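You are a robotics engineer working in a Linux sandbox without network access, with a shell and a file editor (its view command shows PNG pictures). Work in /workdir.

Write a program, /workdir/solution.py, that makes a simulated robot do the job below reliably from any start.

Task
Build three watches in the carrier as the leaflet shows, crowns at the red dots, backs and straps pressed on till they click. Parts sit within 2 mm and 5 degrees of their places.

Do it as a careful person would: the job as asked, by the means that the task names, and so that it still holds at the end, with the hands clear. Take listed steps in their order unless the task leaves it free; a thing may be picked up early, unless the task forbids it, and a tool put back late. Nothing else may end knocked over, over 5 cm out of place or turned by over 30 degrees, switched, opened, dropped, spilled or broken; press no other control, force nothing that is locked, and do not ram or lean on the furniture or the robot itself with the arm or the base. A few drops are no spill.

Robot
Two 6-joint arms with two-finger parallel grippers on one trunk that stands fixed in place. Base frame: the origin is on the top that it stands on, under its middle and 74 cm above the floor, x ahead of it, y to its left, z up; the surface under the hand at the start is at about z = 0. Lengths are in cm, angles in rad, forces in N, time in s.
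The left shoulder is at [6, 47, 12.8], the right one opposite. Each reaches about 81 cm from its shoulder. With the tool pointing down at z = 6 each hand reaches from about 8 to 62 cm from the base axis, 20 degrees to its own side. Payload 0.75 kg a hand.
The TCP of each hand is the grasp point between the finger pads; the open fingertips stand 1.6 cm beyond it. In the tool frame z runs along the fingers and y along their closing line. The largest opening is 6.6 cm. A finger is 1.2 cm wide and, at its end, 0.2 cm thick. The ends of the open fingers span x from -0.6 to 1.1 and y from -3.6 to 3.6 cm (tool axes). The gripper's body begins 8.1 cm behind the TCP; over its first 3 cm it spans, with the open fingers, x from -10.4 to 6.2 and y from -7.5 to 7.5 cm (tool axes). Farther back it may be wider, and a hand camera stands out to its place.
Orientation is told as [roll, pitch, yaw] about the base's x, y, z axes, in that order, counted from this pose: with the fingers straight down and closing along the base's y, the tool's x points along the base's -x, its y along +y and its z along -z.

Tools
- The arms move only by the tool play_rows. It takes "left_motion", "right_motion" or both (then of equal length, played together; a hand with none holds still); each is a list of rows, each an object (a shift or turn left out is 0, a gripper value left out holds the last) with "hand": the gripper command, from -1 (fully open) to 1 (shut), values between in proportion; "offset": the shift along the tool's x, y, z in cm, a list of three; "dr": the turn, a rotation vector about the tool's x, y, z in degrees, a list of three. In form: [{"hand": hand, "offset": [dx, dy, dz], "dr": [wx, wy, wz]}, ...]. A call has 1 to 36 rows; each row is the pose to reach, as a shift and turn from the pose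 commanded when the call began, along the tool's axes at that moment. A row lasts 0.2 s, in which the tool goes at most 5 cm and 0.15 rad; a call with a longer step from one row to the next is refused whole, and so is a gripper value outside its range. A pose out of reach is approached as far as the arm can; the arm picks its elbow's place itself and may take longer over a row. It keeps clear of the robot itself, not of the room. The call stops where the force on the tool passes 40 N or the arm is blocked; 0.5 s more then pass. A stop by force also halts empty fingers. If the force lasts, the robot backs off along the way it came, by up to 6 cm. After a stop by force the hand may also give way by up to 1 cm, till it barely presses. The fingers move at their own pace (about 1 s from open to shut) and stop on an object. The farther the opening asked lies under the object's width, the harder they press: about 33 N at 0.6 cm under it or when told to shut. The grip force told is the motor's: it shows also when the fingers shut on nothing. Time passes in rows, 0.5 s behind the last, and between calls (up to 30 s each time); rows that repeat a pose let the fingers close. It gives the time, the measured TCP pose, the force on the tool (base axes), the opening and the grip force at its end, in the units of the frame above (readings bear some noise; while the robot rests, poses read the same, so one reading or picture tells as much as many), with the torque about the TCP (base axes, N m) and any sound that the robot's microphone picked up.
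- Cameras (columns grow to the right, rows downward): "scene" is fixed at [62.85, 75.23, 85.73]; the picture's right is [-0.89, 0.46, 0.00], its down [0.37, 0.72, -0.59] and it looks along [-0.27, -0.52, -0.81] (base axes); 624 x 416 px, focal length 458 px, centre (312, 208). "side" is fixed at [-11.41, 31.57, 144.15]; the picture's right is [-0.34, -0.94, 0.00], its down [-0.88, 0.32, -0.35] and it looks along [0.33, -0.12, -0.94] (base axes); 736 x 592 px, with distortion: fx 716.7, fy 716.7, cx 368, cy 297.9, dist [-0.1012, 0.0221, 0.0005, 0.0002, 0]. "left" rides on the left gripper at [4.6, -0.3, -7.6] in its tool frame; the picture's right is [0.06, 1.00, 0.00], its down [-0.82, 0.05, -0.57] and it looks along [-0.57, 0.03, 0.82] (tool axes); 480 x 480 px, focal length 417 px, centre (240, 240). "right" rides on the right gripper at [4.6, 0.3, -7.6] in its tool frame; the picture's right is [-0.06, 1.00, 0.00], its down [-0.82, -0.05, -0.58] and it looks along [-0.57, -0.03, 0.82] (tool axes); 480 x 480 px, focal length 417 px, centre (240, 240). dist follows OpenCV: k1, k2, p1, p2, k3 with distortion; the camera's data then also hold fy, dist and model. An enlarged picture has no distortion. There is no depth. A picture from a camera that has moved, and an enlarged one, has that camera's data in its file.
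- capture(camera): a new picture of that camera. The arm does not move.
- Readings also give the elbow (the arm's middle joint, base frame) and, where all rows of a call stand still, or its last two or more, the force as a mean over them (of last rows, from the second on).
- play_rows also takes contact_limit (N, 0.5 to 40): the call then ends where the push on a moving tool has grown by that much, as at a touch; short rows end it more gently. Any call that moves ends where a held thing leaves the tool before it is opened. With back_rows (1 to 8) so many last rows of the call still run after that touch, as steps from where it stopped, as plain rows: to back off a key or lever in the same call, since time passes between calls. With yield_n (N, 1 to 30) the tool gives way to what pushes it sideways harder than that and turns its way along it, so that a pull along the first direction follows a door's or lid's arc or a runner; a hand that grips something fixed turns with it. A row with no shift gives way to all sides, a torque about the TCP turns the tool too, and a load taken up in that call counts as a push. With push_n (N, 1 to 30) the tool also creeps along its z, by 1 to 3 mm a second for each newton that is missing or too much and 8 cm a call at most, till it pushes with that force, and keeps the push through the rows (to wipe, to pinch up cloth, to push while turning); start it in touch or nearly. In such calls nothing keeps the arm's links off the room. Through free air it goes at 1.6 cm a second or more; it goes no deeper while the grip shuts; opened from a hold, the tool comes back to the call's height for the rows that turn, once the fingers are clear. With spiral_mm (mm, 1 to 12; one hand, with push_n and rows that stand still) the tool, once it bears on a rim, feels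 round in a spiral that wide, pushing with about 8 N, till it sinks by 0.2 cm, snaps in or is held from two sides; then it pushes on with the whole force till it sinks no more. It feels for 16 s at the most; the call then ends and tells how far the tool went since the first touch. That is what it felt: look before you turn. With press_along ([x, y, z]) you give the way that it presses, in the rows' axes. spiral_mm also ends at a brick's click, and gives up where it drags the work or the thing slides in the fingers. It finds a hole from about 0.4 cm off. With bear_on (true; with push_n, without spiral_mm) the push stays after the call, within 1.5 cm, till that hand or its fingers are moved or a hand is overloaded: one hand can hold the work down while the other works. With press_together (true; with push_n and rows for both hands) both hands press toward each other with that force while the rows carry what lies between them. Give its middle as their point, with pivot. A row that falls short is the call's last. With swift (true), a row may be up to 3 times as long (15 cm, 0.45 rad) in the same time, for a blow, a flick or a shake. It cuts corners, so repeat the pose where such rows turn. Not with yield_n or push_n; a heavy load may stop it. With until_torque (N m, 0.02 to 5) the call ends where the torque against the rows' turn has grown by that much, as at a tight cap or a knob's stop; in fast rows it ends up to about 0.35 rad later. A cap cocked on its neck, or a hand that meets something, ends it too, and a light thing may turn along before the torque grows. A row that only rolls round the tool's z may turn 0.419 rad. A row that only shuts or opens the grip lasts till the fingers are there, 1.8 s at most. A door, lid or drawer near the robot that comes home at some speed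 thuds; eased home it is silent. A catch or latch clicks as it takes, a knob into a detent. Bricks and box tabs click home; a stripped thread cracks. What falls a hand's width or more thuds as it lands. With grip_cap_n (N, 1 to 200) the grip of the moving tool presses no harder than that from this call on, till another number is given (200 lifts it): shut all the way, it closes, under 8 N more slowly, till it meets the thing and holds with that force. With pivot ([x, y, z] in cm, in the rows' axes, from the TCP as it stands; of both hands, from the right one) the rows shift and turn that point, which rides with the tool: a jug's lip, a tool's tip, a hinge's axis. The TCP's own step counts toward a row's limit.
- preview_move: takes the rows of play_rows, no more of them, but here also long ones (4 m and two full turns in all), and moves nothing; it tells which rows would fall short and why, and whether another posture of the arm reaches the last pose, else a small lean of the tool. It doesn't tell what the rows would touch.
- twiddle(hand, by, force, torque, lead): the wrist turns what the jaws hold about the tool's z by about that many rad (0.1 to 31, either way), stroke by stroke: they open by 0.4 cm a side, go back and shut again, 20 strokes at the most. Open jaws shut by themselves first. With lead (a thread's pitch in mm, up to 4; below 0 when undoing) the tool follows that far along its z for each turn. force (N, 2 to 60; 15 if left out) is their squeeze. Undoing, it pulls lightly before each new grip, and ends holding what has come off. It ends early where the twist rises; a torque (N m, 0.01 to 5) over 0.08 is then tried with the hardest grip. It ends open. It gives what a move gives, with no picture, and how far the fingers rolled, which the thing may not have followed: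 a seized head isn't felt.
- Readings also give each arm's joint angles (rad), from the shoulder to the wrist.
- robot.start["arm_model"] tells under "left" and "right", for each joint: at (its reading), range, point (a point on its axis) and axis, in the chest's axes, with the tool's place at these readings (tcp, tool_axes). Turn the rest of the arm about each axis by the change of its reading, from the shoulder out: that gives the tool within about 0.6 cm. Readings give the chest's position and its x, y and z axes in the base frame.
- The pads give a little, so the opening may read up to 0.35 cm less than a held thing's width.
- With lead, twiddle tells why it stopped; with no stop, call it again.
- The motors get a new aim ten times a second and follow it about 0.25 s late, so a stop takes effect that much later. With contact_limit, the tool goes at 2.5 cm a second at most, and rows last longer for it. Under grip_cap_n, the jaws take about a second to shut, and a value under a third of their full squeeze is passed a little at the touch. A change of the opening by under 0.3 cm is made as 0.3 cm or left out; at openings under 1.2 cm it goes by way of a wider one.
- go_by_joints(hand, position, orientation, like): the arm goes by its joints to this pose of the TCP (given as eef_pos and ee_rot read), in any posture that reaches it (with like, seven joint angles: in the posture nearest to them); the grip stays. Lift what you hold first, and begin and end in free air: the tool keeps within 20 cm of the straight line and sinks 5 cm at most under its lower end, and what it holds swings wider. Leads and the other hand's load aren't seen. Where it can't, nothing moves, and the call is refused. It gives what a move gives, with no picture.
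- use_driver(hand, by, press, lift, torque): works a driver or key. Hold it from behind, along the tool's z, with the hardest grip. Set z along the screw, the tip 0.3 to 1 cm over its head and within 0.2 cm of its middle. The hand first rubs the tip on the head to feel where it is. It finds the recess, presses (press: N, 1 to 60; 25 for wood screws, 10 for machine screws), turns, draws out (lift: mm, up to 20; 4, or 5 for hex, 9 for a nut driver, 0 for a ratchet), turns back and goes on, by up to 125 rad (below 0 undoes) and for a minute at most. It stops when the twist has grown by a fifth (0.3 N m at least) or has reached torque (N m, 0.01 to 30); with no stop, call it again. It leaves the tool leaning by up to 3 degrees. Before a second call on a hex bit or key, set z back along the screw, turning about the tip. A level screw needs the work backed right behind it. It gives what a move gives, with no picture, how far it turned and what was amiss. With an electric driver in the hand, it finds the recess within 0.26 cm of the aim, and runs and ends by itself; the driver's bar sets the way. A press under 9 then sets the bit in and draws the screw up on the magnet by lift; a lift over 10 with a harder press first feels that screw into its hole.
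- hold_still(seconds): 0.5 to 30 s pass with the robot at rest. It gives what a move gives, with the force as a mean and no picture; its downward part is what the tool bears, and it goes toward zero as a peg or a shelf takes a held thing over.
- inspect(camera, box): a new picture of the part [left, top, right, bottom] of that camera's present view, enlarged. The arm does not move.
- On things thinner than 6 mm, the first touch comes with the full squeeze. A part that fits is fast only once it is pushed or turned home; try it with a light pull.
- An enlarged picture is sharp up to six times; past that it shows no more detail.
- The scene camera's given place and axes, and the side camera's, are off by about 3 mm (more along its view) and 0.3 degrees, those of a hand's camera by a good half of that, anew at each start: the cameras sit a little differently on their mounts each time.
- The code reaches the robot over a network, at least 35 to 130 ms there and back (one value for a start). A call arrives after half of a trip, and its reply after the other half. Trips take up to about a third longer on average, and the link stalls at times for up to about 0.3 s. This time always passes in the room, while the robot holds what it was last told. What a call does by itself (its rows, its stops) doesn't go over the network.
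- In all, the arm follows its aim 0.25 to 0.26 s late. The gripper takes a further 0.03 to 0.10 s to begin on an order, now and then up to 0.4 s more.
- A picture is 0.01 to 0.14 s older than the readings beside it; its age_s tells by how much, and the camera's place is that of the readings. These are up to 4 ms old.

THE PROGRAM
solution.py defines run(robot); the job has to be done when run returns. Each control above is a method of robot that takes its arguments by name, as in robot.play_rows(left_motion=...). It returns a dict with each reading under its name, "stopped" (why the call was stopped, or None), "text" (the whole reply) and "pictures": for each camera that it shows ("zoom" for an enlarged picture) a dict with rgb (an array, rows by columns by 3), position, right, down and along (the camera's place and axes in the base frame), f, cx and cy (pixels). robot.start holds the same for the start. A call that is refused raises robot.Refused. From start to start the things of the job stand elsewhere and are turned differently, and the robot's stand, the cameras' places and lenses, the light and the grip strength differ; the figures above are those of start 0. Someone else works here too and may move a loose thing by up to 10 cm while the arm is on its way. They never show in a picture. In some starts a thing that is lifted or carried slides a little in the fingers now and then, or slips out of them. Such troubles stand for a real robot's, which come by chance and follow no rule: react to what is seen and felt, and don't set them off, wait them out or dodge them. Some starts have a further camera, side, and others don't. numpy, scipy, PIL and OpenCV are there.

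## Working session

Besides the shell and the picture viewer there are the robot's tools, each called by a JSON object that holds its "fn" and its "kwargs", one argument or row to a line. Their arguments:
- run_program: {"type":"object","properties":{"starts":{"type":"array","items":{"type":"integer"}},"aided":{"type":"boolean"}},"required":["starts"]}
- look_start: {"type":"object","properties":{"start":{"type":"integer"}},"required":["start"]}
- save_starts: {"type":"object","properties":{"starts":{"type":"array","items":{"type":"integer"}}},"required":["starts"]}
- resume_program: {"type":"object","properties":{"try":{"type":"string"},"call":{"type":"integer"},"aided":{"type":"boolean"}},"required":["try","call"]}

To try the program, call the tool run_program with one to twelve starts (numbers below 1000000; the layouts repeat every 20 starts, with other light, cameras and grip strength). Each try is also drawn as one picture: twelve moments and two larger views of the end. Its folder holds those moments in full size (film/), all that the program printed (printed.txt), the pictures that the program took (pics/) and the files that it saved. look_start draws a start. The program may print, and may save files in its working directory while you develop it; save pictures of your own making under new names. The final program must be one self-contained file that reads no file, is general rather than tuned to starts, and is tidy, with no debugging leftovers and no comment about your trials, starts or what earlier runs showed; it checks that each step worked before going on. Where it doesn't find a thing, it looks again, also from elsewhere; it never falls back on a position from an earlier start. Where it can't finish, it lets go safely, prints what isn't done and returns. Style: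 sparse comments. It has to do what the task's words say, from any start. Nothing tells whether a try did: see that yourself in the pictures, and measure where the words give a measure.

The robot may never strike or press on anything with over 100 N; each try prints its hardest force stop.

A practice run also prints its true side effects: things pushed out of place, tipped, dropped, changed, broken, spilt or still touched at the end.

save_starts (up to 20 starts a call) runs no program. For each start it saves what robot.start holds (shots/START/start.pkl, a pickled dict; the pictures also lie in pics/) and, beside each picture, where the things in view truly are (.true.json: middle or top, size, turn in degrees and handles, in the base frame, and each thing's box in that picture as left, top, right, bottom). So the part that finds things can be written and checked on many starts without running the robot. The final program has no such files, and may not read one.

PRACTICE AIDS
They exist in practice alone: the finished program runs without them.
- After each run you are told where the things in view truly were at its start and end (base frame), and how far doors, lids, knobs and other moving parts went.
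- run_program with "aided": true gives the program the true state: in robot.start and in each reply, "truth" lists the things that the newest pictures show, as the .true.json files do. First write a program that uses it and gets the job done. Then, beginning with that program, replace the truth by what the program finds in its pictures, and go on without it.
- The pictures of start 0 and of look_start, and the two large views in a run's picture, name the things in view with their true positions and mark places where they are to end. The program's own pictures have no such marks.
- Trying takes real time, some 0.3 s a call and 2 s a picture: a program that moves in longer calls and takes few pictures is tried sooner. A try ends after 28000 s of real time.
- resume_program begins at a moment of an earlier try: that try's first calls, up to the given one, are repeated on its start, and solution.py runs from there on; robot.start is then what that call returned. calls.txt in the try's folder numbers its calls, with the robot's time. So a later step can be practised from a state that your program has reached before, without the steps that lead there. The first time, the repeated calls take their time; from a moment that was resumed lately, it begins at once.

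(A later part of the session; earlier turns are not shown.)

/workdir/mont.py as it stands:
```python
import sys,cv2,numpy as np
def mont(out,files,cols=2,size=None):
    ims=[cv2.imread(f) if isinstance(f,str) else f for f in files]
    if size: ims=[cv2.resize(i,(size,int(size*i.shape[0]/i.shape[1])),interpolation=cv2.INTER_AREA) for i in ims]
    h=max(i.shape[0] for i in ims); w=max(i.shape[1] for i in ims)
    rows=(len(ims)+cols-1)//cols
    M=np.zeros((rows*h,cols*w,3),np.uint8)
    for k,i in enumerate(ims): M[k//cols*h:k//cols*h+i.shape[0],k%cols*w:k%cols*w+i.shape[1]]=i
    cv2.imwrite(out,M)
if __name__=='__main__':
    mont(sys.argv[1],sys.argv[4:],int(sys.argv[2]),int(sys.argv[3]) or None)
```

```bash
cd /workdir && cat src/d_kin.py src/e_arm.py
```

```text
# ---------------------------------------------------------------- arms

JOINTS = [0, 1, 3, 4, 5, 6]
TIP = pose((0.25, 0, 1.6))


def read_pose(reply, side):
    return pose(reply[side + '_eef_pos'], Rotation.from_euler('xyz', reply[side + '_ee_rot']).as_matrix() @ DOWN)


def apart(A, B):
    """The shift and turn (base axes) that lead from pose A to pose B."""
    return np.r_[B[:3, 3] - A[:3, 3], turn_of(B[:3, :3] @ A[:3, :3].T)]


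class Chain:
    def __init__(self, start, side):
        model = start['arm_model'][side]
        chest = pose(start['chest position'], np.array(start['chest axes']).T)
        self.at = np.array(model['at'])[JOINTS]
        self.limits = np.array(model['range'])[JOINTS]
        self.points = apply(chest, np.array(model['point'])[JOINTS])
        self.axes = unit(np.array(model['axis'])[JOINTS]) @ chest[:3, :3].T
        u, _, vt = np.linalg.svd(np.array(model['tool_axes']).T)
        self.tool = chest @ pose(model['tcp'], u @ vt)
        self.shoulder = self.points[1]

    def forward(self, q):
        T, points, axes = np.eye(4), [], []
        for point, axis, R in zip(self.points, self.axes, turn(self.axes * (q - self.at)[:, None])):
            points.append(apply(T, point))
            axes.append(T[:3, :3] @ axis)
            T = T @ pose(point - R @ point, R)
        T = T @ self.tool
        return T, np.c_[np.cross(axes, T[:3, 3] - np.array(points)), axes].T

    def solve(self, goal, q):
        """The joint angles near q that give goal, or None."""
        q = np.array(q, float)
        scale = np.array([1, 1, 1, 20, 20, 20.0])
        for _ in range(40):
            T, J = self.forward(q)
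            miss, J = apart(T, goal) * scale, J * scale[:, None]
            if norm(miss) < 1e-4:
                return q
            dq = np.linalg.solve(J.T @ J + 0.05 * np.eye(6), J.T @ miss)
            q += dq * min(1, 0.4 / np.abs(dq).max())
        return None


OPEN = 6.6
STIFFNESS = np.array([80, 80, 80, 10, 10, 10.0])


class Trouble(Exception):
    """A step did not work."""


def lifted(T, height):
    return pose((0, 0, height)) @ T


def upright(x, y, z, yaw=0.0):
    return flat(x, y, z, yaw) @ pose(R=DOWN)


class Arm:
    """One arm. Its hand pose is that of the point between the fingertips, levelled by what its camera has seen."""

    def __init__(self, robot, side):
        self.robot, self.side = robot, side
        self.sign = 1 if side == 'left' else -1
        self.chain = Chain(robot.start, side)
        self.levels, self.carriers, self.mounts = [], [], []
        self.trim = np.zeros((2, 6))
        self.sent = self.held = self.grasp = None
        self.parked = False
        self.take(robot.start)
        self.socket = inv(Picture(robot.start['pictures'][side]).told) @ self.read
        self.mount = self.socket @ TIP

    def take(self, reply):
        self.reply = reply
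        self.opening = reply[self.side + '_opening']
        self.note(read_pose(reply, self.side), np.array(reply[self.side + '_joint angles'])[JOINTS])
        return reply

    def note(self, read, joints):
        q = self.chain.solve(read, joints)
        self.read, self.q = read, joints if q is None else q

    # The readings are off by a tilt that changes slowly from place to place.

    def level(self, at):
        if not self.levels:
            return np.eye(3)
        known = np.array(self.levels)
        weight = 1 / (((known[:, :2] - at[:2]) ** 2).sum(1) + 1) ** 2
        return turn([*(weight @ known[:, 2:] / weight.sum()), 0])

    def learn(self, pic, M):
        """Level the hand by a thing that lies flat, at M in the picture; gives the thing's pose."""
        tip = self.read @ TIP
        up = (tip @ inv(self.mount) @ M)[:3, 2]
        self.levels = [k for k in self.levels if norm(k[:2] - tip[:2, 3]) > 5]
        self.levels.append(np.r_[tip[:2, 3], np.arcsin([up[1], -up[0]])])
        pic.eye = self.hand @ inv(self.mount)
        T = pic.eye @ M
        return flat(*T[:3, 3], yaw_of(T))

    @property
    def hand(self):
        tip = self.read @ TIP
        return pose(tip[:3, 3], self.level(tip[:3, 3]) @ tip[:3, :3])

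    def reading_for(self, hand):
        return pose(hand[:3, 3], self.level(hand[:3, 3]).T @ hand[:3, :3]) @ inv(TIP)

    def carrier(self, near=None):
        """The carrier's pose as this arm saw it from the nearest place."""
        at = (self.hand if near is None else near)[:3, 3]
        return min(self.carriers, key=lambda k: norm(k[0] - at))[1]

    def note_carrier(self, T):
        at = self.hand[:3, 3]
        self.carriers = [k for k in self.carriers if norm(k[0] - at) > 5] + [(at, T)]

    def span(self, T):
        return norm((T[:3, 3] - self.chain.shoulder)[:2])

    def joints_for(self, hand):
        """The joint angles for a hand pose, with the wrist rolled the least from where it is; None if there are none."""
        goal = self.reading_for(hand)
        out = goal[:3, 3] - self.chain.shoulder
        base = -self.sign * np.arctan2(out[1], out[0])
        bend = np.interp(self.span(goal), [15, 35, 50, 58], [0, 1, 2, 3])
        seed = [base, 0.4 * bend - 0.4, 2.5 - 0.6 * bend, 0, 1.0 + 0.2 * bend,
                wrap(base + self.sign * yaw_of(goal @ pose(R=DOWN)))]
        q = self.chain.solve(goal, seed)
        if q is None:
            return None
        q[5] = wrap(q[5])
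        return q if (q > self.chain.limits[:, 0] + 0.03).all() and (q < self.chain.limits[:, 1] - 0.03).all() else None

    def friction(self, q):
        """How far each joint's aim must lead it to slide it down and to slide it up."""
        r = self.span(self.chain.forward(q)[0])
        down = [-2.5, np.interp(r, [20, 33, 45, 57], [-19, -33, -41, -51]), -14, -2, -4, -3]
        up = [3, np.interp(r, [20, 33, 45, 57], [3, -2, -5, -8]), 2, 3, 3, 3]
        return np.array([down, up]) * 1e-3 + self.trim

    def anchor(self):
        """Make the commanded pose a known one; the hand is in free air."""
        goal = lifted(self.read, 1.0)
        self.take(self.robot.go_by_joints(
            hand=self.side, position=goal[:3, 3].tolist(), like=list(self.reply[self.side + '_joint angles']),
            orientation=Rotation.from_matrix(goal[:3, :3] @ DOWN).as_euler('xyz').tolist()))
        self.sent = goal

    def play(self, aims, opening=None, **options):
        """Play rows through the joint aims."""
        rows, last = [], self.sent
        for T in (self.chain.forward(q)[0] for q in aims):
            step = apart(last, T)
            count = int(max(norm(step[:3]) / 4.8, norm(step[3:]) / 0.145)) + 1
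            for k in range(1, count + 1):
                rows.append(pose(last[:3, 3] + step[:3] * k / count, turn(step[3:] * k / count) @ last[:3, :3]))
            last = T
        for k in range(0, len(rows), 36):
            motion = [step_of(inv(self.sent) @ T) for T in rows[k:k + 36]]
            self.sent = rows[k:k + 36][-1]
            self.send(motion, opening, **options)
            if self.reply['stopped']:
                self.sent = None
                break
        return self.reply

    def send(self, steps, opening=None, **options):
        rows = [{'offset': [float(v) for v in s[:3]], 'dr': np.degrees(s[3:]).tolist()} for s in steps]
        if opening is not None:
            rows[0]['hand'] = float(np.clip(1 - opening / 3.3, -1, 1))
        return self.take(self.robot.play_rows(**{self.side + '_motion': rows}, **options))

    def fingers(self, opening, **options):
        self.send([np.zeros(6)] * 2, opening, **options)

    def follow(self, path, opening=None):
        """Run through the joint angles of path, with the aims led against sag and friction."""
        path = np.vstack([self.q, path])
        lead = np.clip(np.diff(path, axis=0) / 3e-4, -1, 1)
        bands = np.array([self.friction(q) for q in path[1:]])
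        aims = path[1:] + bands.mean(1) + lead * (bands[:, 1] - bands[:, 0]) / 2
        self.play([aims[0] - path[1] + path[0], *aims, aims[-1], path[-1] + bands[-1].mean(0)], opening)
        if self.sent is None:
            raise Trouble('the %s arm was stopped: %s' % (self.side, self.reply['stopped']))
        return lead[-1]

    def travel(self, goal, height=7.0, opening=None):
        """Go up to height, across and down to the hand pose goal."""
        end = self.joints_for(goal)
        if end is None:
            raise Trouble('the %s arm cannot reach %s' % (self.side, np.round(goal[:3, 3])))
        if self.sent is None:
            self.anchor()
        self.parked = False
        here, there = self.read[:3, 3], self.reading_for(goal)[:3, 3]
        up, down = max(0, height - self.hand[2, 3]), max(0, height - goal[2, 3])
        count = int(max(norm(there - here) / 3.0, abs(end[5] - self.q[5]) / 0.1)) + 3
        across = (1 - np.cos(np.linspace(0, np.pi, count + 1)[1:])) / 4 + np.linspace(0, 0.5, count + 1)[1:]
        plan = [(0, up * s) for s in np.linspace(0, 1, int(np.ceil(up / 2.5)) + 1)[1:]]
        plan += [(s, up + (down - up) * s) for s in across]
        plan += [(1, down * s) for s in np.linspace(1, 0, int(np.ceil(down / 2)) + 1)[1:]]
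        path, keep = [], min(self.span(self.read), self.span(goal), 22)
        for s, rise in plan:
            q = self.q + s * (end - self.q)
            T = pose(here + s * (there - here) + [0, 0, rise], self.chain.forward(q)[0][:3, :3])
            out = (T[:3, 3] - self.chain.shoulder) * [1, 1, 0]
            T[:3, 3] += unit(out) * max(0, keep - norm(out))
            found = self.chain.solve(T, q)
            path.append(np.clip(q if found is None else found, *(self.chain.limits + [0.02, -0.02]).T))
        self.follow(path, opening)
        if norm(self.hand[:3, 3] - goal[:3, 3]) > 2.5:
            self.sent = None
            raise Trouble('the %s arm fell short' % self.side)

    def step(self, goal, learn=True):
        """One straight move to the hand pose goal. The elbow, which is coarse, is spared where a slight lean will do."""
        target = self.reading_for(goal)
        T, J = self.chain.forward(self.q)
        miss = apart(self.read @ TIP, target @ TIP)
        J[:3] += np.cross(J[3:].T, T[:3, :3] @ TIP[:3, 3]).T
        use, weight = [0, 1, 4, 5], np.array([1, 1, 1, 0.3, 0.3, 4])
        change = np.zeros(6)
        change[use] = np.linalg.lstsq(J[:, use] * weight[:, None], miss * weight, rcond=None)[0]
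        if norm(miss[:3]) > 0.6 or norm((J @ change - miss)[3:]) > 0.016:
            q = self.chain.solve(target, self.q)
            if q is None:
                raise Trouble('the %s arm cannot reach' % self.side)
            change = q - self.q
        change *= np.abs(change) * np.maximum(norm(J[:3], axis=0), 3) > [0.02, 0.04, 0.02, 0.02, 0.02, 0.02]
        count = int(max(norm(miss[:3]) / 1.0, norm(miss[3:]) / 0.06)) + 1
        end = self.q + change
        lead = self.follow([self.q + change * k / count for k in range(1, count + 1)])
        if learn:
            short = np.clip(end - self.q, -0.005, 0.005)
            self.trim += short * np.where(np.outer([-1, 1], lead) > 0, 0.25, 0.06 * (lead != 0))
            self.trim = np.clip(self.trim, -0.008, 0.008)

    def settle(self, goal, across=0.15, height=0.2, tries=3, learn=True):
        for k in range(tries + 1):
            miss = apart(self.hand, goal)
            if norm(miss[:2]) < across and abs(miss[2]) < height and norm(miss[3:]) < 0.02:
                return True
            if k < tries:
                self.step(goal, learn)
        return False

    def press(self, force):
        """Press straight down on what lies just under the fingertips, and ease off again."""
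        start = self.q
        J = self.chain.forward(start)[1]
        give = 0.01 * J[:3].T @ self.level(self.hand[:3, 3]).T @ [0, 0, -force] / STIFFNESS
        rest = start + self.friction(start).mean(0)
        ramp = np.linspace(0, 1, int(force / 2.5) + 1)[1:]
        self.play([rest + give * s for s in [*ramp, 1, 1, 1]])
        heard = 'click' in self.reply['text']
        if self.sent is not None:
            self.play([rest + give * s for s in (0.75, 0.5, 0.25, 0, 0)])
        return heard

    def look(self):
        pic = Picture(self.robot.capture(camera=self.side)['pictures'][self.side])
        self.note(pic.told @ self.socket, self.q)
        if len(self.mounts) < 3 and self.opening > 6.4:
            told = self.socket @ TIP
            found = max((fit(pic, finger_shape(OPEN), told @ pose((0, 0, z)), [0.3] * 3 + [0.003] * 3, slide=25,
                             reach=16, fingers=True) for z in (-0.3, 0.3)), key=lambda f: f.count)
            if found.share > 0.75:
                self.mounts.append(step_of(inv(told) @ found.M))
                self.mount = told @ step_pose(np.median(self.mounts, 0))
        pic.eye = self.hand @ inv(self.mount)
        pic.blocked = [(finger_shape(self.opening, 8), self.mount)]
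        return pic
```

```bash
cd /workdir && cat src/g_job.py
```

```text
# ---------------------------------------------------------------- the job

class Kind:
    """How a kind of part is handled. Heights at the seat count from the seated pose."""

    def __init__(self, side, ground, z, base, seat, grip, turns, width, room, squeeze, entry, release):
        self.side, self.ground, self.z = side, ground, z
        self.base, self.seat = base, pose(seat)
        self.grip, self.turns = grip, np.radians(turns)
        self.width, self.room, self.squeeze = width, room, squeeze
        self.entry, self.release = entry, release


KINDS = {
    'case': Kind('left', 'mat', 0.0, None, (0, 0, 0), (0, 0, 0.58), (0, 180), 4.6, 1.0, 10, 0.36, (-0.1, 0.15)),
    'board': Kind('left', 'tray', 1.3, 'case', (0, 0, 0.3), (0, -0.349, 0.1), (90, -90), 2.57, 0.32, 8, 0.75, (0.45, 0.78)),
    'cell': Kind('left', 'tray', 1.3, 'board', (0, -0.349, 0.12), (0, 0, 0.15), (90, -90), 2.05, 0.9, 6, 0.26, (-0.1, 0.25)),
    'back': Kind('right', 'tray', 1.3, 'case', (0, 0, 0.8), (0, 0, 0.12), (180, 0, 90), 4.5, 0.9, 8, 0.25, (-0.1, 0.3)),
    'buckle': Kind('right', 'tray', 1.0, 'case', (0, -2.35, 0.325), (0, -1.8, 0.3), (90,), 2.2, 1.0, 10, 0.63, (-0.1, 0.4)),
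    'holed': Kind('right', 'tray', 1.0, 'case', (0, 2.35, 0.325), (0, 1.8, 0.25), (90,), 2.2, 1.0, 10, 0.63, (-0.1, 0.4)),
}
PRESSED = {'back': (0, 0, 0.6), 'buckle': (0, -0.8, 0.6), 'holed': (0, 0.8, 0.6)}
SPARE = {'case': (-9, 8.6), 'board': (-10, -6.5, 8.6), 'cell': (-10, -6.5, 8.6), 'back': (-9.8, -6.5, 8.6),
         'buckle': (-3.3, 14.5), 'holed': (-12.2, 2.8)}
VIEWS = {'left': [(38, 20, 0), (36, 44, 0), (17, 14, -90), (17, 33, -150), (53, 42, 0), (30, 58, 40), (26, 28, 0),
                  (29, 3, 0), (14, 0, -90), (46, 30, 0), (20, 64, 90)],
         'right': [(27, -24, 0), (28, -44, 0), (22, -33, 30), (36, -34, 0), (36, -50, 0), (24, -14, 0), (34, -16, 0),
                   (20, -48, 60), (20, -24, 60), (28, -60, -30), (29, -3, 0)]}
BODY = np.array([[x, k * y, -z] for k in (-1, 1)
                 for x, y, z in ((-10.6, 3, 10), (-10.6, 3, 16), (-2.5, 7.5, 10), (2.5, 7.5, 10), (6.5, 2.5, 10))])
CARRY = 5.5
ATTEMPTS = 8
DEV = None


def leaning(hand, degrees):
    return hand @ pose(R=turn([0, -np.radians(degrees), 0]))


def heading_of(hand):
    return np.arctan2(-hand[0, 1], hand[1, 1])


class Part:
    def __init__(self, name, lane, tint):
        self.name, self.kind, self.lane = name, KINDS[name], lane
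        self.tint = tint if tints_of(name)[0] else None
        self.label = '%s of the %s watch' % (name + ' strap' * (name in ('buckle', 'holed')), tint)
        self.shape = shape_of(name, self.tint)
        self.at = self.last = self.base = None
        self.done = False

    @property
    def seat(self):
        return (pose((self.lane, 0, 0)) if self.base is None else self.base.at) @ self.kind.seat

    def grips(self):
        for k, yaw in enumerate(self.kind.turns):
            for lean in (0, 6, -6, 12, -12, 18, -18):
                yield leaning(upright(*self.kind.grip, yaw), lean), 0.1 * k + (lean / 19) ** 2

    def width(self, grip):
        return 3.8 if self.name == 'back' and abs(grip[0, 1]) > 0.7 else self.kind.width

    def fault(self):
        """How far it is from its seat: sideways, in height, in tilt and in yaw."""
        off = inv(self.seat) @ self.at
        return norm(off[:2, 3]), off[2, 3], norm(turn_of(off)[:2]), abs(yaw_of(off))


class Job:
    def __init__(self, robot):
        self.arms = {side: Arm(robot, side) for side in ('left', 'right')}
        self.parts, self.shots, self.gone = [], [], []
        self.carrier = self.shape = None
        self.fresh = {side: list(views) for side, views in VIEWS.items()}

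    def other(self, arm):
        return self.arms['right' if arm.side == 'left' else 'left']

    # ------------------------------------------------------------ moving about

    def hazard(self, arm, hand):
        """How far the gripper's body would come into the room of the leaflet, the pole or the arm's own foot."""
        x, y, z = apply(hand, BODY).T
        depth = [6 - np.hypot(x, y), 11 - norm(np.c_[x, y] - arm.chain.shoulder[:2], axis=1)]
        if self.carrier is not None:
            depth.append(np.minimum(x - self.carrier[0, 3] - 21.5 - 0.55 * z, 36 - np.abs(y)) / 3)
        return max(0, np.max(depth))

    def strain(self, arm, hand, rise=3.0):
        """How awkward a hand pose is for an arm."""
        q = arm.joints_for(hand) if arm.span(hand) < 67 else None
        if q is None or (rise and arm.joints_for(lifted(hand, rise)) is None):
            return np.inf
        return (5 * max(0, 1.25 - q[2]) ** 2 + 12 * max(0, 0.9 - q[2]) + 4 * max(0, abs(q[5]) - 2.7)
                + self.hazard(arm, hand))

    def park(self, arm):
        if not arm.parked:
            self.go(arm, upright(26, 42 * arm.sign, 20), alone=False)
            arm.parked = True

    def go(self, arm, goal, opening=None, height=CARRY, alone=True):
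        if alone:
            self.park(self.other(arm))
        if self.carrier is not None and (norm(apart(arm.hand, goal)[:3]) > 12 or norm(apart(arm.hand, goal)[3:]) > 0.6):
            # Beside the leaflet the hand comes and goes without turning.
            for T in (arm.hand, goal):
                if T[0, 3] > self.carrier[0, 3] + 18:
                    via = pose((self.carrier[0, 3] + 11, T[1, 3] + 3 * arm.sign, max(T[2, 3], height)), T[:3, :3])
                    if arm.joints_for(via) is not None:
                        arm.travel(via, height, opening)
        arm.travel(goal, height, opening)

    def view(self, arm, x, y, heading, height):
        """The best hand pose from which to look at a place, or None."""
        options = []
        for swing in np.radians([0, 30, -30, 60, -60, 90, -90, 135, -135, 180]):
            for lean in (0, 12):
                back = (0.38 + 0.025 * lean) * height
                hand = leaning(flat(x, y, height, heading + swing) @ upright(-back, 0, 0), lean)
                options.append((self.strain(arm, hand, 0) + 0.8 * abs(swing) + lean / 30, hand))
            if min(cost for cost, _ in options) < 0.8 * abs(swing) + 0.3:
                break
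        cost, hand = min(options, key=lambda option: option[0])
        return hand if cost < 8 else None

    def shoot(self, arm, x, y, heading, height=23.0):
        hand = self.view(arm, x, y, heading, height)
        if hand is None:
            return None
        self.go(arm, hand, OPEN)
        pic = arm.look()
        pic.found, pic.arm = {}, arm
        self.shots.append(pic)
        return pic

    # ------------------------------------------------------------ the carrier

    def find_carrier(self):
        plain = shape_of('carrier', ('other',) * 3)
        labels = [[], [], []]
        for arm in (self.arms['right'], self.arms['left']):
            places = [(30, 3 * arm.sign), (30, 14 * arm.sign), (22, 5 * arm.sign), (38, 5 * arm.sign), (30, -6 * arm.sign)]
            if self.carrier is not None:
                places.insert(0, apply(self.carrier, (-4 * arm.sign, 0, 0))[:2])
            for x, y in places:
                pic = self.shoot(arm, x, y, 0.0, 19.0)
                nests = detect(pic, 'nest', 'plate', 1.4, -np.pi / 2) if pic else []
                fits = [fit(pic, plain, inv(pic.eye) @ T @ pose((-lane, 0, 0)), [1, 1, 1, 0.06, 0.06, 0.06], pic.blocked,
                            reach=16) for _, T, _ in nests[:2] for lane in LANES]
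                best = max(fits, key=lambda f: f.count * f.share, default=None)
                if best is not None and best.share > 0.7:
                    self.carrier = arm.learn(pic, best.M)
                    arm.note_carrier(self.carrier)
                    for seen, lane in zip(labels, LANES):
                        like = Likeness(pic, [(shape_of('nest', 'pink'), best.M @ pose((lane, 0, 0)))] + pic.blocked)
                        if like.shown > 0.5 and 'pink' in like.colours:
                            seen.append((like.rosy['pink'], like.colours['pink'].sum() / like.colours['gold'].sum()))
                    if arm.side == 'right' or all(labels):
                        break
        if not (all(labels) and all(arm.carriers for arm in self.arms.values())):
            raise Trouble('the carrier was not found')
        rosy, light = np.array([np.max(seen, 0) for seen in labels]).T
        pink = rosy.argmax()
        black = min((k for k in range(3) if k != pink), key=lambda k: light[k])
        tints = tuple('pink' if k == pink else 'black' if k == black else 'white' for k in range(3))
        self.shape = shape_of('carrier', tints)
        # Pink goes first, since in a glare it may pass for white.
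        for name, kind in KINDS.items():
            for k in sorted(range(3), key=lambda k: tints[k] != 'pink'):
                part = Part(name, LANES[k], tints[k])
                part.base = next((p for p in self.parts if p.lane == part.lane and p.name == kind.base), None)
                self.parts.append(part)

    def scene(self, arm, pic, M, but=None):
        """All that a picture shows, with the carrier at M."""
        things = [(p.shape, M @ p.at) for p in self.parts if p.at is not None and p is not but]
        if arm.held not in (None, but):
            things.append((arm.held.shape, arm.mount @ arm.grasp))
        return things + [(self.shape, M)] * (but is not self) + pic.blocked

    def sight(self, arm, rough=False):
        """Look at the carrier and at what the hand holds; gives the picture, with the carrier's pose in it."""
        pic = arm.look()
        M = inv(pic.eye) @ arm.carrier()
        if rough:
            for slide in (30, 60):
                f = fit(pic, self.shape, M, [1, 1, 1, 0.06, 0.06, 0.06], self.scene(arm, pic, M, self), slide=slide, reach=16)
                if f.share > 0.6:
                    break
            M = f.M
        if arm.held:
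            self.check_grasp(arm, pic, self.scene(arm, pic, M, arm.held))
        f = fit(pic, self.shape, M, [1, 1, 1, 0.03, 0.03, 0.03], self.scene(arm, pic, M, self), slide=8, reach=5.5)
        if f.share < 0.6 or f.count < 40:
            raise Trouble('the carrier is not where it was')
        arm.note_carrier(arm.learn(pic, f.M))
        pic.M = f.M
        return pic

    def check_grasp(self, arm, pic, others):
        part = arm.held
        for slide, doubt, reach in ((10, 1, 5.5), (40, 4, 16)):
            f = fit(pic, part.shape, arm.mount @ arm.grasp, np.array([0.15] * 3 + [0.025] * 3) * doubt, others, 'plate',
                    slide, reach)
            if f.share > 0.6:
                arm.grasp = inv(arm.mount) @ f.M
                return
        raise Trouble('the %s is not in the fingers as it was' % part.label)

    def measure(self, arm, pic, part, doubt, slide=8):
        """Fit a part that lies on the carrier; says whether it showed."""
        f = fit(pic, part.shape, pic.M @ part.at, doubt, self.scene(arm, pic, pic.M, part), 'plate', slide,
                5.5 if slide < 12 else 11)
        if f.share > 0.6 and f.count > 25:
            part.at = inv(pic.M) @ f.M
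            return True
        return False

    def shift_watch(self, arm, pic, lane):
        """The case has some play in its nest, and what is in it goes along."""
        case, *inside = [p for p in self.parts if p.lane == lane and p.done]
        before = case.at
        if self.measure(arm, pic, case, [0.1, 0.1, 0.003, 0.001, 0.001, 0.02]):
            for part in inside:
                part.at = case.at @ inv(before) @ part.at

    # ------------------------------------------------------------ finding a part

    def sightings(self, pic, part, wide=False):
        heading = None if wide or part.name == 'case' else yaw_of(self.carrier)
        key = part.name, wide
        if key not in pic.found:
            grounds = (('mat', 0.0), ('tray', 1.1)) if wide else ((part.kind.ground, part.kind.z),)
            pic.found[key] = [s for ground, z in grounds for s in detect(pic, part.name, ground, z, heading)]
        age = self.shots.index(pic)
        taken = [xy for name, xy, when in self.gone if name == part.name and when > age]
        taken += [(pic.arm.carrier() @ p.at)[:2, 3] for p in self.parts if p.name == part.name and p.done]
        for tint, T, _ in pic.found[key]:
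            printed = part.name != 'case' and T[0, 3] > self.carrier[0, 3] + 21 and abs(T[1, 3]) < 40
            if tint == part.tint and not printed and all(norm(T[:2, 3] - xy) > 3 for xy in taken):
                T = flat(*T[:3, 3], yaw_of(T))
                if part.name == 'back' and abs(wrap(yaw_of(T) - yaw_of(self.carrier))) > np.pi / 2:
                    T = T @ flat(yaw=np.pi)
                yield T

    def guesses(self, part):
        """Where the part may lie: as seen before, else as seen in new pictures, at last from all sides."""
        side = part.kind.side
        if part.last is None:
            for pic in self.shots[::-1]:
                if pic.arm.side == side:
                    yield from self.sightings(pic, part)
        while part.last is None and self.fresh[side]:
            x, y, heading = self.fresh[side].pop(0)
            pic = self.shoot(self.arms[side], x, y, np.radians(heading))
            if pic:
                yield from self.sightings(pic, part)
        views = [(arm, x, y, np.radians(h)) for arm in self.arms.values() for x, y, h in VIEWS[arm.side]]
        if part.last is None:
            views.sort(key=lambda v: v[0].side != side)
        else:
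            views.sort(key=lambda v: norm(v[1:3] - part.last))
            arm = min(self.arms.values(), key=lambda arm: norm(part.last - arm.chain.shoulder[:2]))
            views[:0] = [(arm, *part.last, h) for h in np.radians([0, 70, -70])]
        for arm, x, y, heading in views:
            pic = self.shoot(arm, x, y, heading + 0.25, 20.0)
            if pic:
                yield from self.sightings(pic, part)
                yield from self.sightings(pic, part, wide=True)

    def find(self, part):
        """The pose of a part, checked from close by."""
        for guess in self.guesses(part):
            plan = self.plan(part, lambda arm: guess)
            if plan is None:
                continue
            arm, grip, _ = plan
            middle = apply(guess, bounds(part.name).mean(0))
            self.gone.append((part.name, guess[:2, 3], len(self.shots)))
            pic = self.shoot(arm, *middle[:2], heading_of(guess @ grip), 13.0)
            if pic:
                for wide in (False, True):
                    seen = sorted(self.sightings(pic, part, wide), key=lambda T: norm(apart(T, guess)[:2]))
                    if seen:
                        self.gone.append((part.name, seen[0][:2, 3], len(self.shots)))
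                        return seen[0]
            if part.tint:
                part.last = middle[:2]
        raise Trouble('the %s was not found' % part.label)

    # ------------------------------------------------------------ planning

    def on_carrier(self, arm, at):
        return arm.carrier(self.carrier @ at) @ at

    def spare_places(self, part):
        taken = [p.at[:2, 3] for p in self.parts if p.at is not None and not p.done and p is not part]
        spots = [pose((x, y, PLATE)) for x in (-4, 4) for y in SPARE[part.name]]
        return [T for T in spots if all(norm(T[:2, 3] - xy) > 7 for xy in taken)]

    def best_grip(self, arm, part, poses):
        best = np.inf, None
        for grip, cost in part.grips():
            for T in poses:
                if cost < best[0]:
                    cost += self.strain(arm, T @ grip)
            if cost < best[0]:
                best = cost, grip
        return best

    def plan(self, part, where):
        """The arm and the grip for a part that lies at where(arm), and the spare place, if it cannot go to its seat."""
        options = []
        for arm in self.arms.values():
            cost, grip = self.best_grip(arm, part, [where(arm), self.on_carrier(arm, part.seat)])
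            options.append((cost, arm, grip, None))
        if min(option[0] for option in options) > 1.2:
            for spot in self.spare_places(part):
                for arm in self.arms.values():
                    cost, grip = self.best_grip(arm, part, [where(arm), self.on_carrier(arm, spot)])
                    for second in self.arms.values() if cost < 20 else ():
                        more = self.best_grip(second, part, [self.on_carrier(second, T) for T in (spot, part.seat)])[0]
                        options.append((cost + more + (1.2 if part.at is None else 4), arm, grip, spot))
        cost, *plan = min(options, key=lambda option: option[0])
        return plan if cost < 30 else None

    # ------------------------------------------------------------ handling

    def servo(self, arm, observe, goal, across, low, high, tries=4, learn=True):
        """Move until a look shows the hand at goal(): within across sideways, and between low and high over it."""
        for _ in range(tries):
            arm.settle(goal(), across * 0.7, min(-low, high) * 0.7, 3 if learn else 1, learn)
            observe()
            miss = apart(goal(), arm.hand)
            if norm(miss[:2]) < across and low < miss[2] < high and abs(miss[5]) < 0.025 and norm(miss[3:5]) < 0.05:
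                return True
        return False

    def pick(self, arm, part, grip, T):
        """Take a part that lies about at T."""
        kind, width = part.kind, part.width(grip)
        where = [T]

        def observe(rough=False):
            if part.at is not None:
                pic = self.sight(arm, rough)
                if not self.measure(arm, pic, part, [0.2, 0.2, 0.05, 0.02, 0.02, 0.05], 15 if rough else 8):
                    part.at, part.last = None, where[0][:2, 3]
                    raise Trouble('the %s is not where it was put' % part.label)
                where[0] = arm.carrier() @ part.at
                return
            pic = arm.look()
            tilt = 0.04 if rough else 0.015
            f = fit(pic, part.shape, inv(pic.eye) @ where[0], [1, 1, 1, tilt, tilt, 0.1], pic.blocked, kind.ground,
                    35 if rough else 10, 11 if rough else 5.5)
            if f.share < 0.55:
                raise Trouble('the %s is not where it was seen' % part.label)
            where[0] = arm.learn(pic, f.M)

        part.last = T[:2, 3]
        clear = bounds(part.name)[1, 2] - kind.grip[2] + 0.35
        self.go(arm, lifted(T @ grip, 3.0), min(OPEN, width + 2.5))
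        observe(True)
        arm.fingers(width + kind.room)
        close = min(0.15, kind.room / 4)
        if not self.servo(arm, observe, lambda: lifted(where[0] @ grip, clear), close, -0.25, 0.4):
            raise Trouble('the hand did not come to rest over the %s' % part.label)
        sink = 0.08 if part.name == 'board' else 0
        if not self.servo(arm, observe, lambda: lifted(where[0] @ grip, -sink), close + 0.12, -0.2, 0.1 + sink, 3, False):
            raise Trouble('the fingers did not get down round the %s' % part.label)
        grasp = inv(arm.hand) @ where[0]
        arm.fingers(0, grip_cap_n=kind.squeeze)
        if abs(arm.opening - width + 0.1) > 0.3:
            arm.fingers(width + kind.room)
            raise Trouble('the fingers missed the %s' % part.label)
        square = np.zeros(6)
        square[1] = -(grasp @ grip)[1, 3]
        square[[3, 5]] = -turn_of(grasp @ grip)[[0, 2]]
        arm.held, arm.grasp, part.at = part, step_pose(square) @ grasp, None
        if DEV: DEV(self, arm)
        arm.step(lifted(arm.hand, 1.5), False)
        if DEV: DEV(self, arm)

    def put(self, arm, spot):
        """Set the held part into its seat, or onto a spare place of the carrier."""
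        part, kind = arm.held, arm.held.kind
        entry, (low, high) = (kind.entry, kind.release) if spot is None else (1.0, (-0.15, 0.15))
        width = arm.opening

        def goal(height):
            at = part.seat if spot is None else spot
            return lifted(self.on_carrier(arm, at), height) @ inv(arm.grasp)

        self.go(arm, goal(3.0))
        self.sight(arm, True)
        across = 0.07 if spot is None else 0.2
        aim = (low + high) / 2
        for attempt in range(4):
            self.servo(arm, lambda: self.sight(arm), lambda: goal(entry + 0.35), across, -0.25, 0.3)
            if self.servo(arm, lambda: self.sight(arm), lambda: goal(aim), across + 0.08, low - aim, high - aim, 2, False):
                break
        else:
            raise Trouble('the %s did not go down into its place' % part.label)
        at = inv(arm.carrier()) @ arm.hand @ arm.grasp
        inside = spot is None and part.name in ('board', 'cell')
        arm.fingers(width + (0.32 if inside else 0.8))
        if inside and part.name == 'board':
            # The open fingers would lift the case; they close again over the board, which has dropped into it.
            arm.fingers(width - 0.4)
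            if arm.opening > width - 0.15:
                arm.fingers(0)
                raise Trouble('the %s did not drop into the case' % part.label)
        at[2, 3] = (part.seat if spot is None else spot)[2, 3]
        part.at, arm.held = at, None
        arm.step(lifted(arm.hand, 1.5), False)
        self.inspect(arm, part)

    def inspect(self, arm, part):
        """Look at a part that was let go."""
        here = arm.hand
        back = 4.0 if part.name == 'holed' else 1.0
        hand = flat(0, 0, 2.0) @ pose(-back * np.array([np.cos(heading_of(here)), np.sin(heading_of(here)), 0])) @ here
        self.go(arm, hand if arm.joints_for(hand) is not None else here, OPEN, 0)
        pic = self.sight(arm)
        if part.base:
            self.shift_watch(arm, pic, part.lane)
        if not (self.measure(arm, pic, part, [0.2, 0.2, 0.2, 0.05, 0.05, 0.05])
                or self.measure(arm, pic, part, [0.5, 0.5, 0.4, 0.2, 0.2, 0.2], 30)):
            part.at, part.last = None, here[:2, 3]
            raise Trouble('the %s is not where it was let go' % part.label)

    def press(self, part):
        """Press a back or a strap home with the shut fingers."""
        options = [(self.strain(arm, self.on_carrier(arm, part.seat) @ hand) + (lean / 15) ** 2 + arm.parked
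                    + 0.2 * abs(wrap(heading_of(self.carrier @ hand) - heading_of(arm.hand))), arm, hand)
                   for arm in self.arms.values() for yaw in part.kind.turns for lean in (0, 6, -6, 12, -12)
                   for hand in [leaning(upright(*PRESSED[part.name], yaw), lean)]]
        _, arm, hand = min(options, key=lambda option: option[0])

        def goal(height):
            return lifted(self.on_carrier(arm, part.seat) @ hand, height)

        self.go(arm, goal(2.5), 0, 4.5)
        self.sight(arm, True)
        self.servo(arm, lambda: self.sight(arm), lambda: goal(0.7), 0.1, -0.25, 0.3, 3)
        arm.step(goal(-0.05), False)
        clicked = any(arm.press(force) for force in (16, 24, 32))
        self.free(arm)
        arm.step(goal(1.5), False)
        self.inspect(arm, part)
        return clicked

    def free(self, arm):
        """Get the hand back into free air after a stop."""
        if arm.sent is None:
            for _ in range(4):
                if arm.hand[2, 3] > 4.5:
                    break
                arm.send([np.r_[arm.hand[2, :3] * k, 0, 0, 0] for k in (0.7, 1.4, 2.1, 2.1)])
            arm.anchor()

    def install(self, part):
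        for attempt in range(ATTEMPTS):
            try:
                if part.at is None or not self.near_seat(part):
                    T = self.find(part) if part.at is None else None
                    where = lambda arm: self.on_carrier(arm, part.at) if T is None else T
                    plan = self.plan(part, where)
                    if plan is None:
                        raise Trouble('the %s is out of reach' % part.label)
                    arm, grip, spot = plan
                    self.pick(arm, part, grip, where(arm))
                    self.put(arm, spot)
                if self.near_seat(part) and (part.name not in PRESSED or self.press(part)):
                    part.done = True
                    return
            except Trouble as trouble:
                print(trouble)
                self.recover(part)

    def near_seat(self, part):
        side, height, tilt, yaw = part.fault()
        if part.name in PRESSED:
            return side < 0.16 and height < 0.45 and yaw < 0.07
        return side < 0.17 and height < 0.14 and tilt < 0.06 and yaw < 0.07

    def recover(self, part):
        for arm in self.arms.values():
            if not arm.parked:
                self.free(arm)
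                arm.step(lifted(arm.hand, 1.5), False)
            if arm.held:
                raise SystemError('holding')

    def run(self):
        self.find_carrier()
        for part in self.parts:
            if part.base is None or part.base.done:
                self.install(part)
        for arm in self.arms.values():
            self.park(arm)
```

```bash
cd /workdir && cat hooks.py body.py dev.py ov.py mk.sh; grep -v 'fit p' runs/023_start31/log.txt | cut -c1-220 | head -120
```

```text
# ================= development hooks
import pickle, time, sys, traceback
np.set_printoptions(suppress=True, linewidth=200)
_T0 = time.time(); _fit = fit; _fits = []; _n = [0]; _job = [None]; _LOG = []
_out = []; _calls = [0]
def say(*a):
    if not _out: _out.append(open('log.txt', 'w', buffering=1))
    print('[%4.0f c%d]' % (max(x.reply.get('clock', 0) for x in _job[0].arms.values()), _calls[0]), *a, file=_out[0])
def _name(shape):
    j = _job[0]
    if shape is j.shape: return 'carrier'
    return next((p.name for p in j.parts if p.shape is shape), '?')
def fit(pic, shape, M0, doubt, others=(), ground='mat', slide=0, reach=8, **k):
    f = _fit(pic, shape, M0, doubt, others, ground, slide, reach, **k)
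    if sys._getframe(1).f_code.co_name not in ('attempt',) and hasattr(pic, 'eye') and _job[0].shape is not None:
        d = step_of(inv(M0) @ f.M)
        if VERBOSE: say('    fit p%d %s share %.2f n %d err %.2f moved' % (pic.n, _name(shape), f.share, f.count, f.error), np.round(d[:3], 2), np.round(np.degrees(d[3:]), 1))
        pic.fits = [g for g in getattr(pic, 'fits', []) if g[0] is not shape] + [(shape, f)]
        _LOG.append(dict(n=pic.n, name=_name(shape), M0=M0, M=f.M, doubt=doubt, ground=ground, slide=slide, reach=reach, share=f.share, tint=next((p.tint for p in _job[0].parts if p.shape is shape), None),
                         others=[(_name(s), next((p.tint for p in _job[0].parts if p.shape is s), None), M) for s, M in others], opening=pic.opening))
        im = pic.rgb[..., ::-1].astype(np.uint8).copy()
        for _, g in pic.fits:
            if hasattr(g, 'marks'):
                for uv, ok in zip(pic.project(apply(g.M, g.marks.X)), g.good):
                    cv2.circle(im, tuple(int(v) for v in np.round(uv * 8)), 6, (0, 255, 0) if ok else (0, 0, 255), -1, cv2.LINE_AA, 3)
        cv2.imwrite('o%03d.jpg' % pic.n, im[::-1, ::-1], [cv2.IMWRITE_JPEG_QUALITY, 92])
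    return f
_look = Arm.look; _PICS = []
def _look2(self):
    pic = _look(self); _n[0] += 1; pic.n = _n[0]; pic.opening = self.opening
    _PICS.append(dict(n=pic.n, side=self.side, png=cv2.imencode('.png', pic.rgb.astype(np.uint8))[1], f=pic.f, centre=pic.centre, size=pic.size, told=pic.told, eye=pic.eye, mount=self.mount, opening=self.opening))
    return pic
Arm.look = _look2
def _trace(cls, name, show):
    old = getattr(cls, name)
    def new(self, *a, **k):
        try:
            r = old(self, *a, **k)
        except Trouble as e:
            say('  !', name, e); raise
        show(self, r, *a, **k); return r
    setattr(cls, name, new)
def _p(T): return np.round(np.r_[T[:3, 3], np.degrees(yaw_of(T))], 2)
def _s(T): d = step_of(T); return '%s %s' % (np.round(d[:3], 2), np.round(np.degrees(d[3:]), 1))
def _servo(self, r, arm, observe, goal, *a, **k):
    m = apart(goal(), arm.hand); say('  servo', r, 'p%d' % _n[0], np.round(m[:3], 2), np.round(np.degrees(m[3:]), 1), 'r %.0f' % arm.span(arm.hand))
_trace(Job, 'servo', _servo)
_trace(Job, 'find', lambda s, r, part: say('FOUND', part.label, _p(r), 'p%d' % _n[0]))
_trace(Job, 'pick', lambda s, r, arm, part, grip, T: say(' picked', part.label, arm.side, 'heading %.0f lean %.0f' % (np.degrees(heading_of(grip)), np.degrees(np.arccos(-grip[2, 2]))), 'opening', arm.opening, arm.reply[arm.side + '_grip_force'], _s(arm.grasp @ grip)))
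_trace(Job, 'put', lambda s, r, arm, spot: say(' put', 'seat' if spot is None else spot[:2, 3]))
_trace(Job, 'inspect', lambda s, r, arm, part: say(' inspect', part.label, 'p%d' % _n[0], _s(inv(part.seat) @ part.at)))
_trace(Job, 'install', lambda s, r, part: say('INSTALL', part.label, part.done, 'real %.0f' % (time.time() - _T0)))
_trace(Job, 'press', lambda s, r, part: say(' pressed', part.label, r))
_trace(Job, 'find_carrier', lambda s, r: say('carrier', _p(s.carrier), [p.label for p in s.parts[:3]]))
_send = Arm.send
def _send2(self, steps, opening=None, **o):
    r = _send(self, steps, opening, **o)
    if r['stopped'] or any(w in r['text'] for w in ('click', 'thud', 'sound', 'crack')): say('   EVENT', r['stopped'], [l for l in r['text'].split('\n') if any(w in l for w in ('click', 'thud', 'sound', 'crack'))])
    if opening is not None and len(steps) == 2: say('   fingers %.2f ->' % opening, self.opening, r[self.side + '_grip_force'], _p(self.hand))
    if sys._getframe(2).f_code.co_name == 'press': say('   press', r[self.side + '_contact_force'], _p(self.hand), np.round(self.q, 3), np.round(self.chain.solve(self.sent, self.q) - self.q, 4) if self.sent is not None else None)
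    return r
Arm.send = _send2
class _Robot:
    def __init__(self, r): self.r = r; self.start = r.start; self.Refused = r.Refused
    def __getattr__(self, name):
        def call(**k):
            reply = getattr(self.r, name)(**k); _calls[0] += 1; return reply
        return call
_guesses = Job.guesses
def _guesses2(self, part):
    n = len(self.shots)
    for g in _guesses(self, part):
        say('  guess', _p(g)); yield g
_shoot = Job.shoot; _sweep = [0]
def _shoot2(self, *a, **k):
    _sweep[0] += 1
    if _sweep[0] > SHOTS: raise SystemError('too many views')
    return _shoot(self, *a, **k)
Job.shoot = _shoot2; Job.guesses = _guesses2; SHOTS = 50
def _main(robot, body):
    job = _job[0] = Job(_Robot(robot))
    try:
        body(job)
    except BaseException:
        say(traceback.format_exc()); print(traceback.format_exc()[-400:])
    finally:
        pickle.dump((_PICS, _LOG), open('log.pkl', 'wb'))
        print('real', time.time() - _T0)
VERBOSE=True; ATTEMPTS=2; SHOTS=20
def DEV(job,arm):
    pic=arm.look(); g=arm.grasp; job.check_grasp(arm,pic,pic.blocked); say('   dev',_p(arm.hand),_s(inv(g)@arm.grasp))
def body(job):
    job.find_carrier()
    for part in job.parts:
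        if part.lane==0:
            job.install(part)
            if not part.done: break
def run(robot): _main(robot, body)
import pickle,glob,sys,time
for f in sorted(glob.glob('/workdir/src/*.py')): exec(compile(open(f).read(),f,'exec'))
from dbg import overlay
from mont import mont
rad=np.radians; deg=np.degrees
np.set_printoptions(suppress=True,linewidth=200)
def start(i): return pickle.load(open(f'/workdir/shots/{i}/start.pkl','rb'))
def repic(d):
    p=Picture.__new__(Picture); p.__dict__.update(d); p.rgb=p.rgb.astype(np.float32); p.cache={}; p.blocked=[(finger_shape(d["opening"],8),d["mount"])]; return p
def survey(n):
    return [(s,repic(d)) for s,d in pickle.load(open(glob.glob(f'/workdir/runs/0[12][90]_start{n}/log.pkl')[0],'rb'))]
SURV=[20,21,23,27,29,31,33,38]
def load(run):
    P,L=pickle.load(open(glob.glob(f'/workdir/runs/{run}*')[0]+'/log.pkl','rb'))
    pics={}
    for d in P:
        d=dict(d); d['rgb']=cv2.imdecode(d.pop('png'),1); pics[d['n']]=d
    return pics,L
def shp(name,tint,opening=None):
    return shape_of('carrier',TINTS) if name=='carrier' else finger_shape(opening,8) if name=='?' else shape_of(name,tint)
def refit(pics,e,**k):
    p=repic(pics[e['n']]); a=dict(M0=e['M0'],doubt=e['doubt'],ground=e['ground'],slide=e['slide'],reach=e['reach'],others=[(shp(n,t,e['opening']),M) for n,t,M in e['others']]); a.update(k)
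    return p,fit(p,shp(e['name'],e['tint']),**a)
def crop(p,fs,c,R=100,S=3,gain=1.4):
    im=overlay(p,fs,S,gain); return cv2.getRectSubPix(im,(2*R*S,2*R*S),(float(c[0])*S,float(c[1])*S))[::-1,::-1].copy()
def last(L,n,name): return [e for e in L if e['n']==n and e['name']==name][-1]
import sys,glob,cv2
from mont import mont
d=glob.glob(f'runs/{sys.argv[1]}*')[0]
ims=[]
for a in sys.argv[2:]:
    im=cv2.imread(f'{d}/o{int(a):03d}.jpg')
    if im is None:
        import pickle; P=pickle.load(open(d+'/log.pkl','rb'))[0]; im=cv2.imdecode(P[int(a)-1]['png'],1)[::-1,::-1,::-1].copy()
    cv2.putText(im,a,(5,20),0,.7,(0,255,255),2); ims.append(im)
mont('v/a.png',ims,min(len(ims),3 if len(ims) not in(4,7,8) else 4))
cd /workdir; cat src/*.py hooks.py body.py > solution.py; python -c "import solution"
[  18 c8] carrier [ 24.2   -0.92   1.7  -89.64] ['case of the pink watch', 'case of the black watch', 'case of the white watch']
[  38 c14]   guess [ 16.92  18.72   0.27 -45.69]
[  52 c18]   guess [ 16.15  18.9    0.24 -45.25]
[  71 c22]   guess [ 16.34  18.83   0.41 -45.35]
[  89 c26]   guess [25.04  7.02  1.3  82.1 ]
[ 100 c28] FOUND case of the white watch [ 16.49  18.75   0.32 -45.49] p12
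[ 110 c31]    fingers 5.60 -> 5.61 0.0 [16.61 18.68  4.   60.44]
[ 111 c33]   servo True p14 [ 0.01 -0.02  0.01] [-0.  -0.1 -0.2] r 30
[ 113 c35]   servo True p15 [ 0.01 -0.04  0.08] [0.1 0.  0.1] r 30
[ 115 c36]    fingers 0.00 -> 4.53 8.9 [16.54 18.63  0.92 49.67]
[ 115 c37]    dev [16.56 18.64  0.92 -6.02] [ 0.02  0.01 -0.  ] [ 0.1 -0.1 -0. ]
[ 117 c39]    dev [16.61 18.57  2.48 25.03] [ 0.  0. -0.] [-0. -0. -0.]
[ 117 c39]  picked case of the white watch left heading -0 lean 0 opening 4.53 8.2 [0.01 0.01 0.08] [-0.1 -0.2  0. ]
[ 126 c45]   servo True p19 [0.04 0.05 0.03] [ 0.2 -0.2 -0.4] r 51
[ 129 c49]   servo False p21 [ 0.09 -0.02  0.14] [ 0.  -0.7  0.1] r 52
[ 139 c58]   servo True p24 [0.05 0.02 0.01] [ 0.2 -0.2 -0. ] r 51
[ 142 c62]   servo True p26 [ 0.07 -0.03  0.12] [-0.2 -0.6  0.2] r 52
[ 144 c63]    fingers 5.33 -> 5.35 0.1 [ 24.27  -1.22   2.51 134.22]
[ 147 c66]  inspect case of the white watch p27 [0.03 0.02 0.03] [ 0.1 -0.2 -0. ]
[ 147 c66]  put seat
[ 147 c66] INSTALL case of the white watch True real 124
[ 147 c66]   guess [ 37.74  28.82   1.24 -87.72]
[ 152 c68] FOUND board of the white watch [ 38.36  28.49   1.92 -91.65] p28
[ 158 c71]    fingers 2.89 -> 2.93 0.1 [37.86 28.43  5.07 59.31]
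[ 166 c79]   servo True p32 [-0.02  0.04  0.04] [-0.3  1.1  0.4] r 37
[ 167 c81]   servo True p33 [ 0.11 -0.07  0.02] [-0.2  0.2  0. ] r 37
[ 169 c82]    fingers 0.00 -> 2.55 6.2 [ 37.95  28.21   1.59 119.16]
[ 169 c83]    dev [37.93 28.23  1.6  73.45] [-0. -0.  0.] [ 0.5  0.  -0.1]
[ 171 c85]    dev [ 37.91  28.23   3.13 138.9 ] [ 0.  0. -0.] [ 0.2 -0.1 -0. ]
[ 171 c85]  picked board of the white watch left heading 90 lean 0 opening 2.55 6.7 [ 0.11  0.   -0.05] [ 0.  -0.9  0.1]
[ 179 c90]   servo True p37 [-0.06  0.01  0.01] [ 0.3 -0.4  0.1] r 51
[ 182 c94]   servo False p39 [-0.14 -0.04  0.21] [ 1.1 -1.8  0.1] r 51
[ 191 c102]   servo True p41 [ 0.04 -0.02 -0.03] [-0.4 -0.3  0.4] r 51
[ 195 c106]   servo True p43 [-0.03  0.14  0.11] [-0.1 -0.7 -0.2] r 51
[ 196 c107]    fingers 2.87 -> 2.86 0.1 [24.07 -0.92  2.82 35.85]
[ 197 c108]    fingers 2.15 -> 2.24 0.1 [24.13 -0.97  2.82 42.34]
[ 201 c111]  inspect board of the white watch p44 [ 0.02 -0.06  0.27] [ 0.3 -0.7  1.1]
[ 201 c111]  put seat
[ 206 c114]    fingers 2.89 -> 2.86 0.1 [ 23.94  -0.94   5.45 -96.15]
[ 211 c118]   servo True p46 [ 0.04 -0.05 -0.04] [-0.4 -0.  -0.1] r 51
[ 212 c120]   servo True p47 [-0.04  0.05  0.16] [-0.3 -0.2 -0.5] r 51
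[ 215 c121]    fingers 0.00 -> 0.0 13.3 [  23.86   -0.95    2.55 -137.46]
[ 216 c122]    fingers 2.89 -> 2.75 0.0 [  23.87   -0.95    2.55 -140.74]
[ 216 c122]   ! pick the fingers missed the board of the white watch
[ 218 c123] INSTALL board of the white watch False real 183
```

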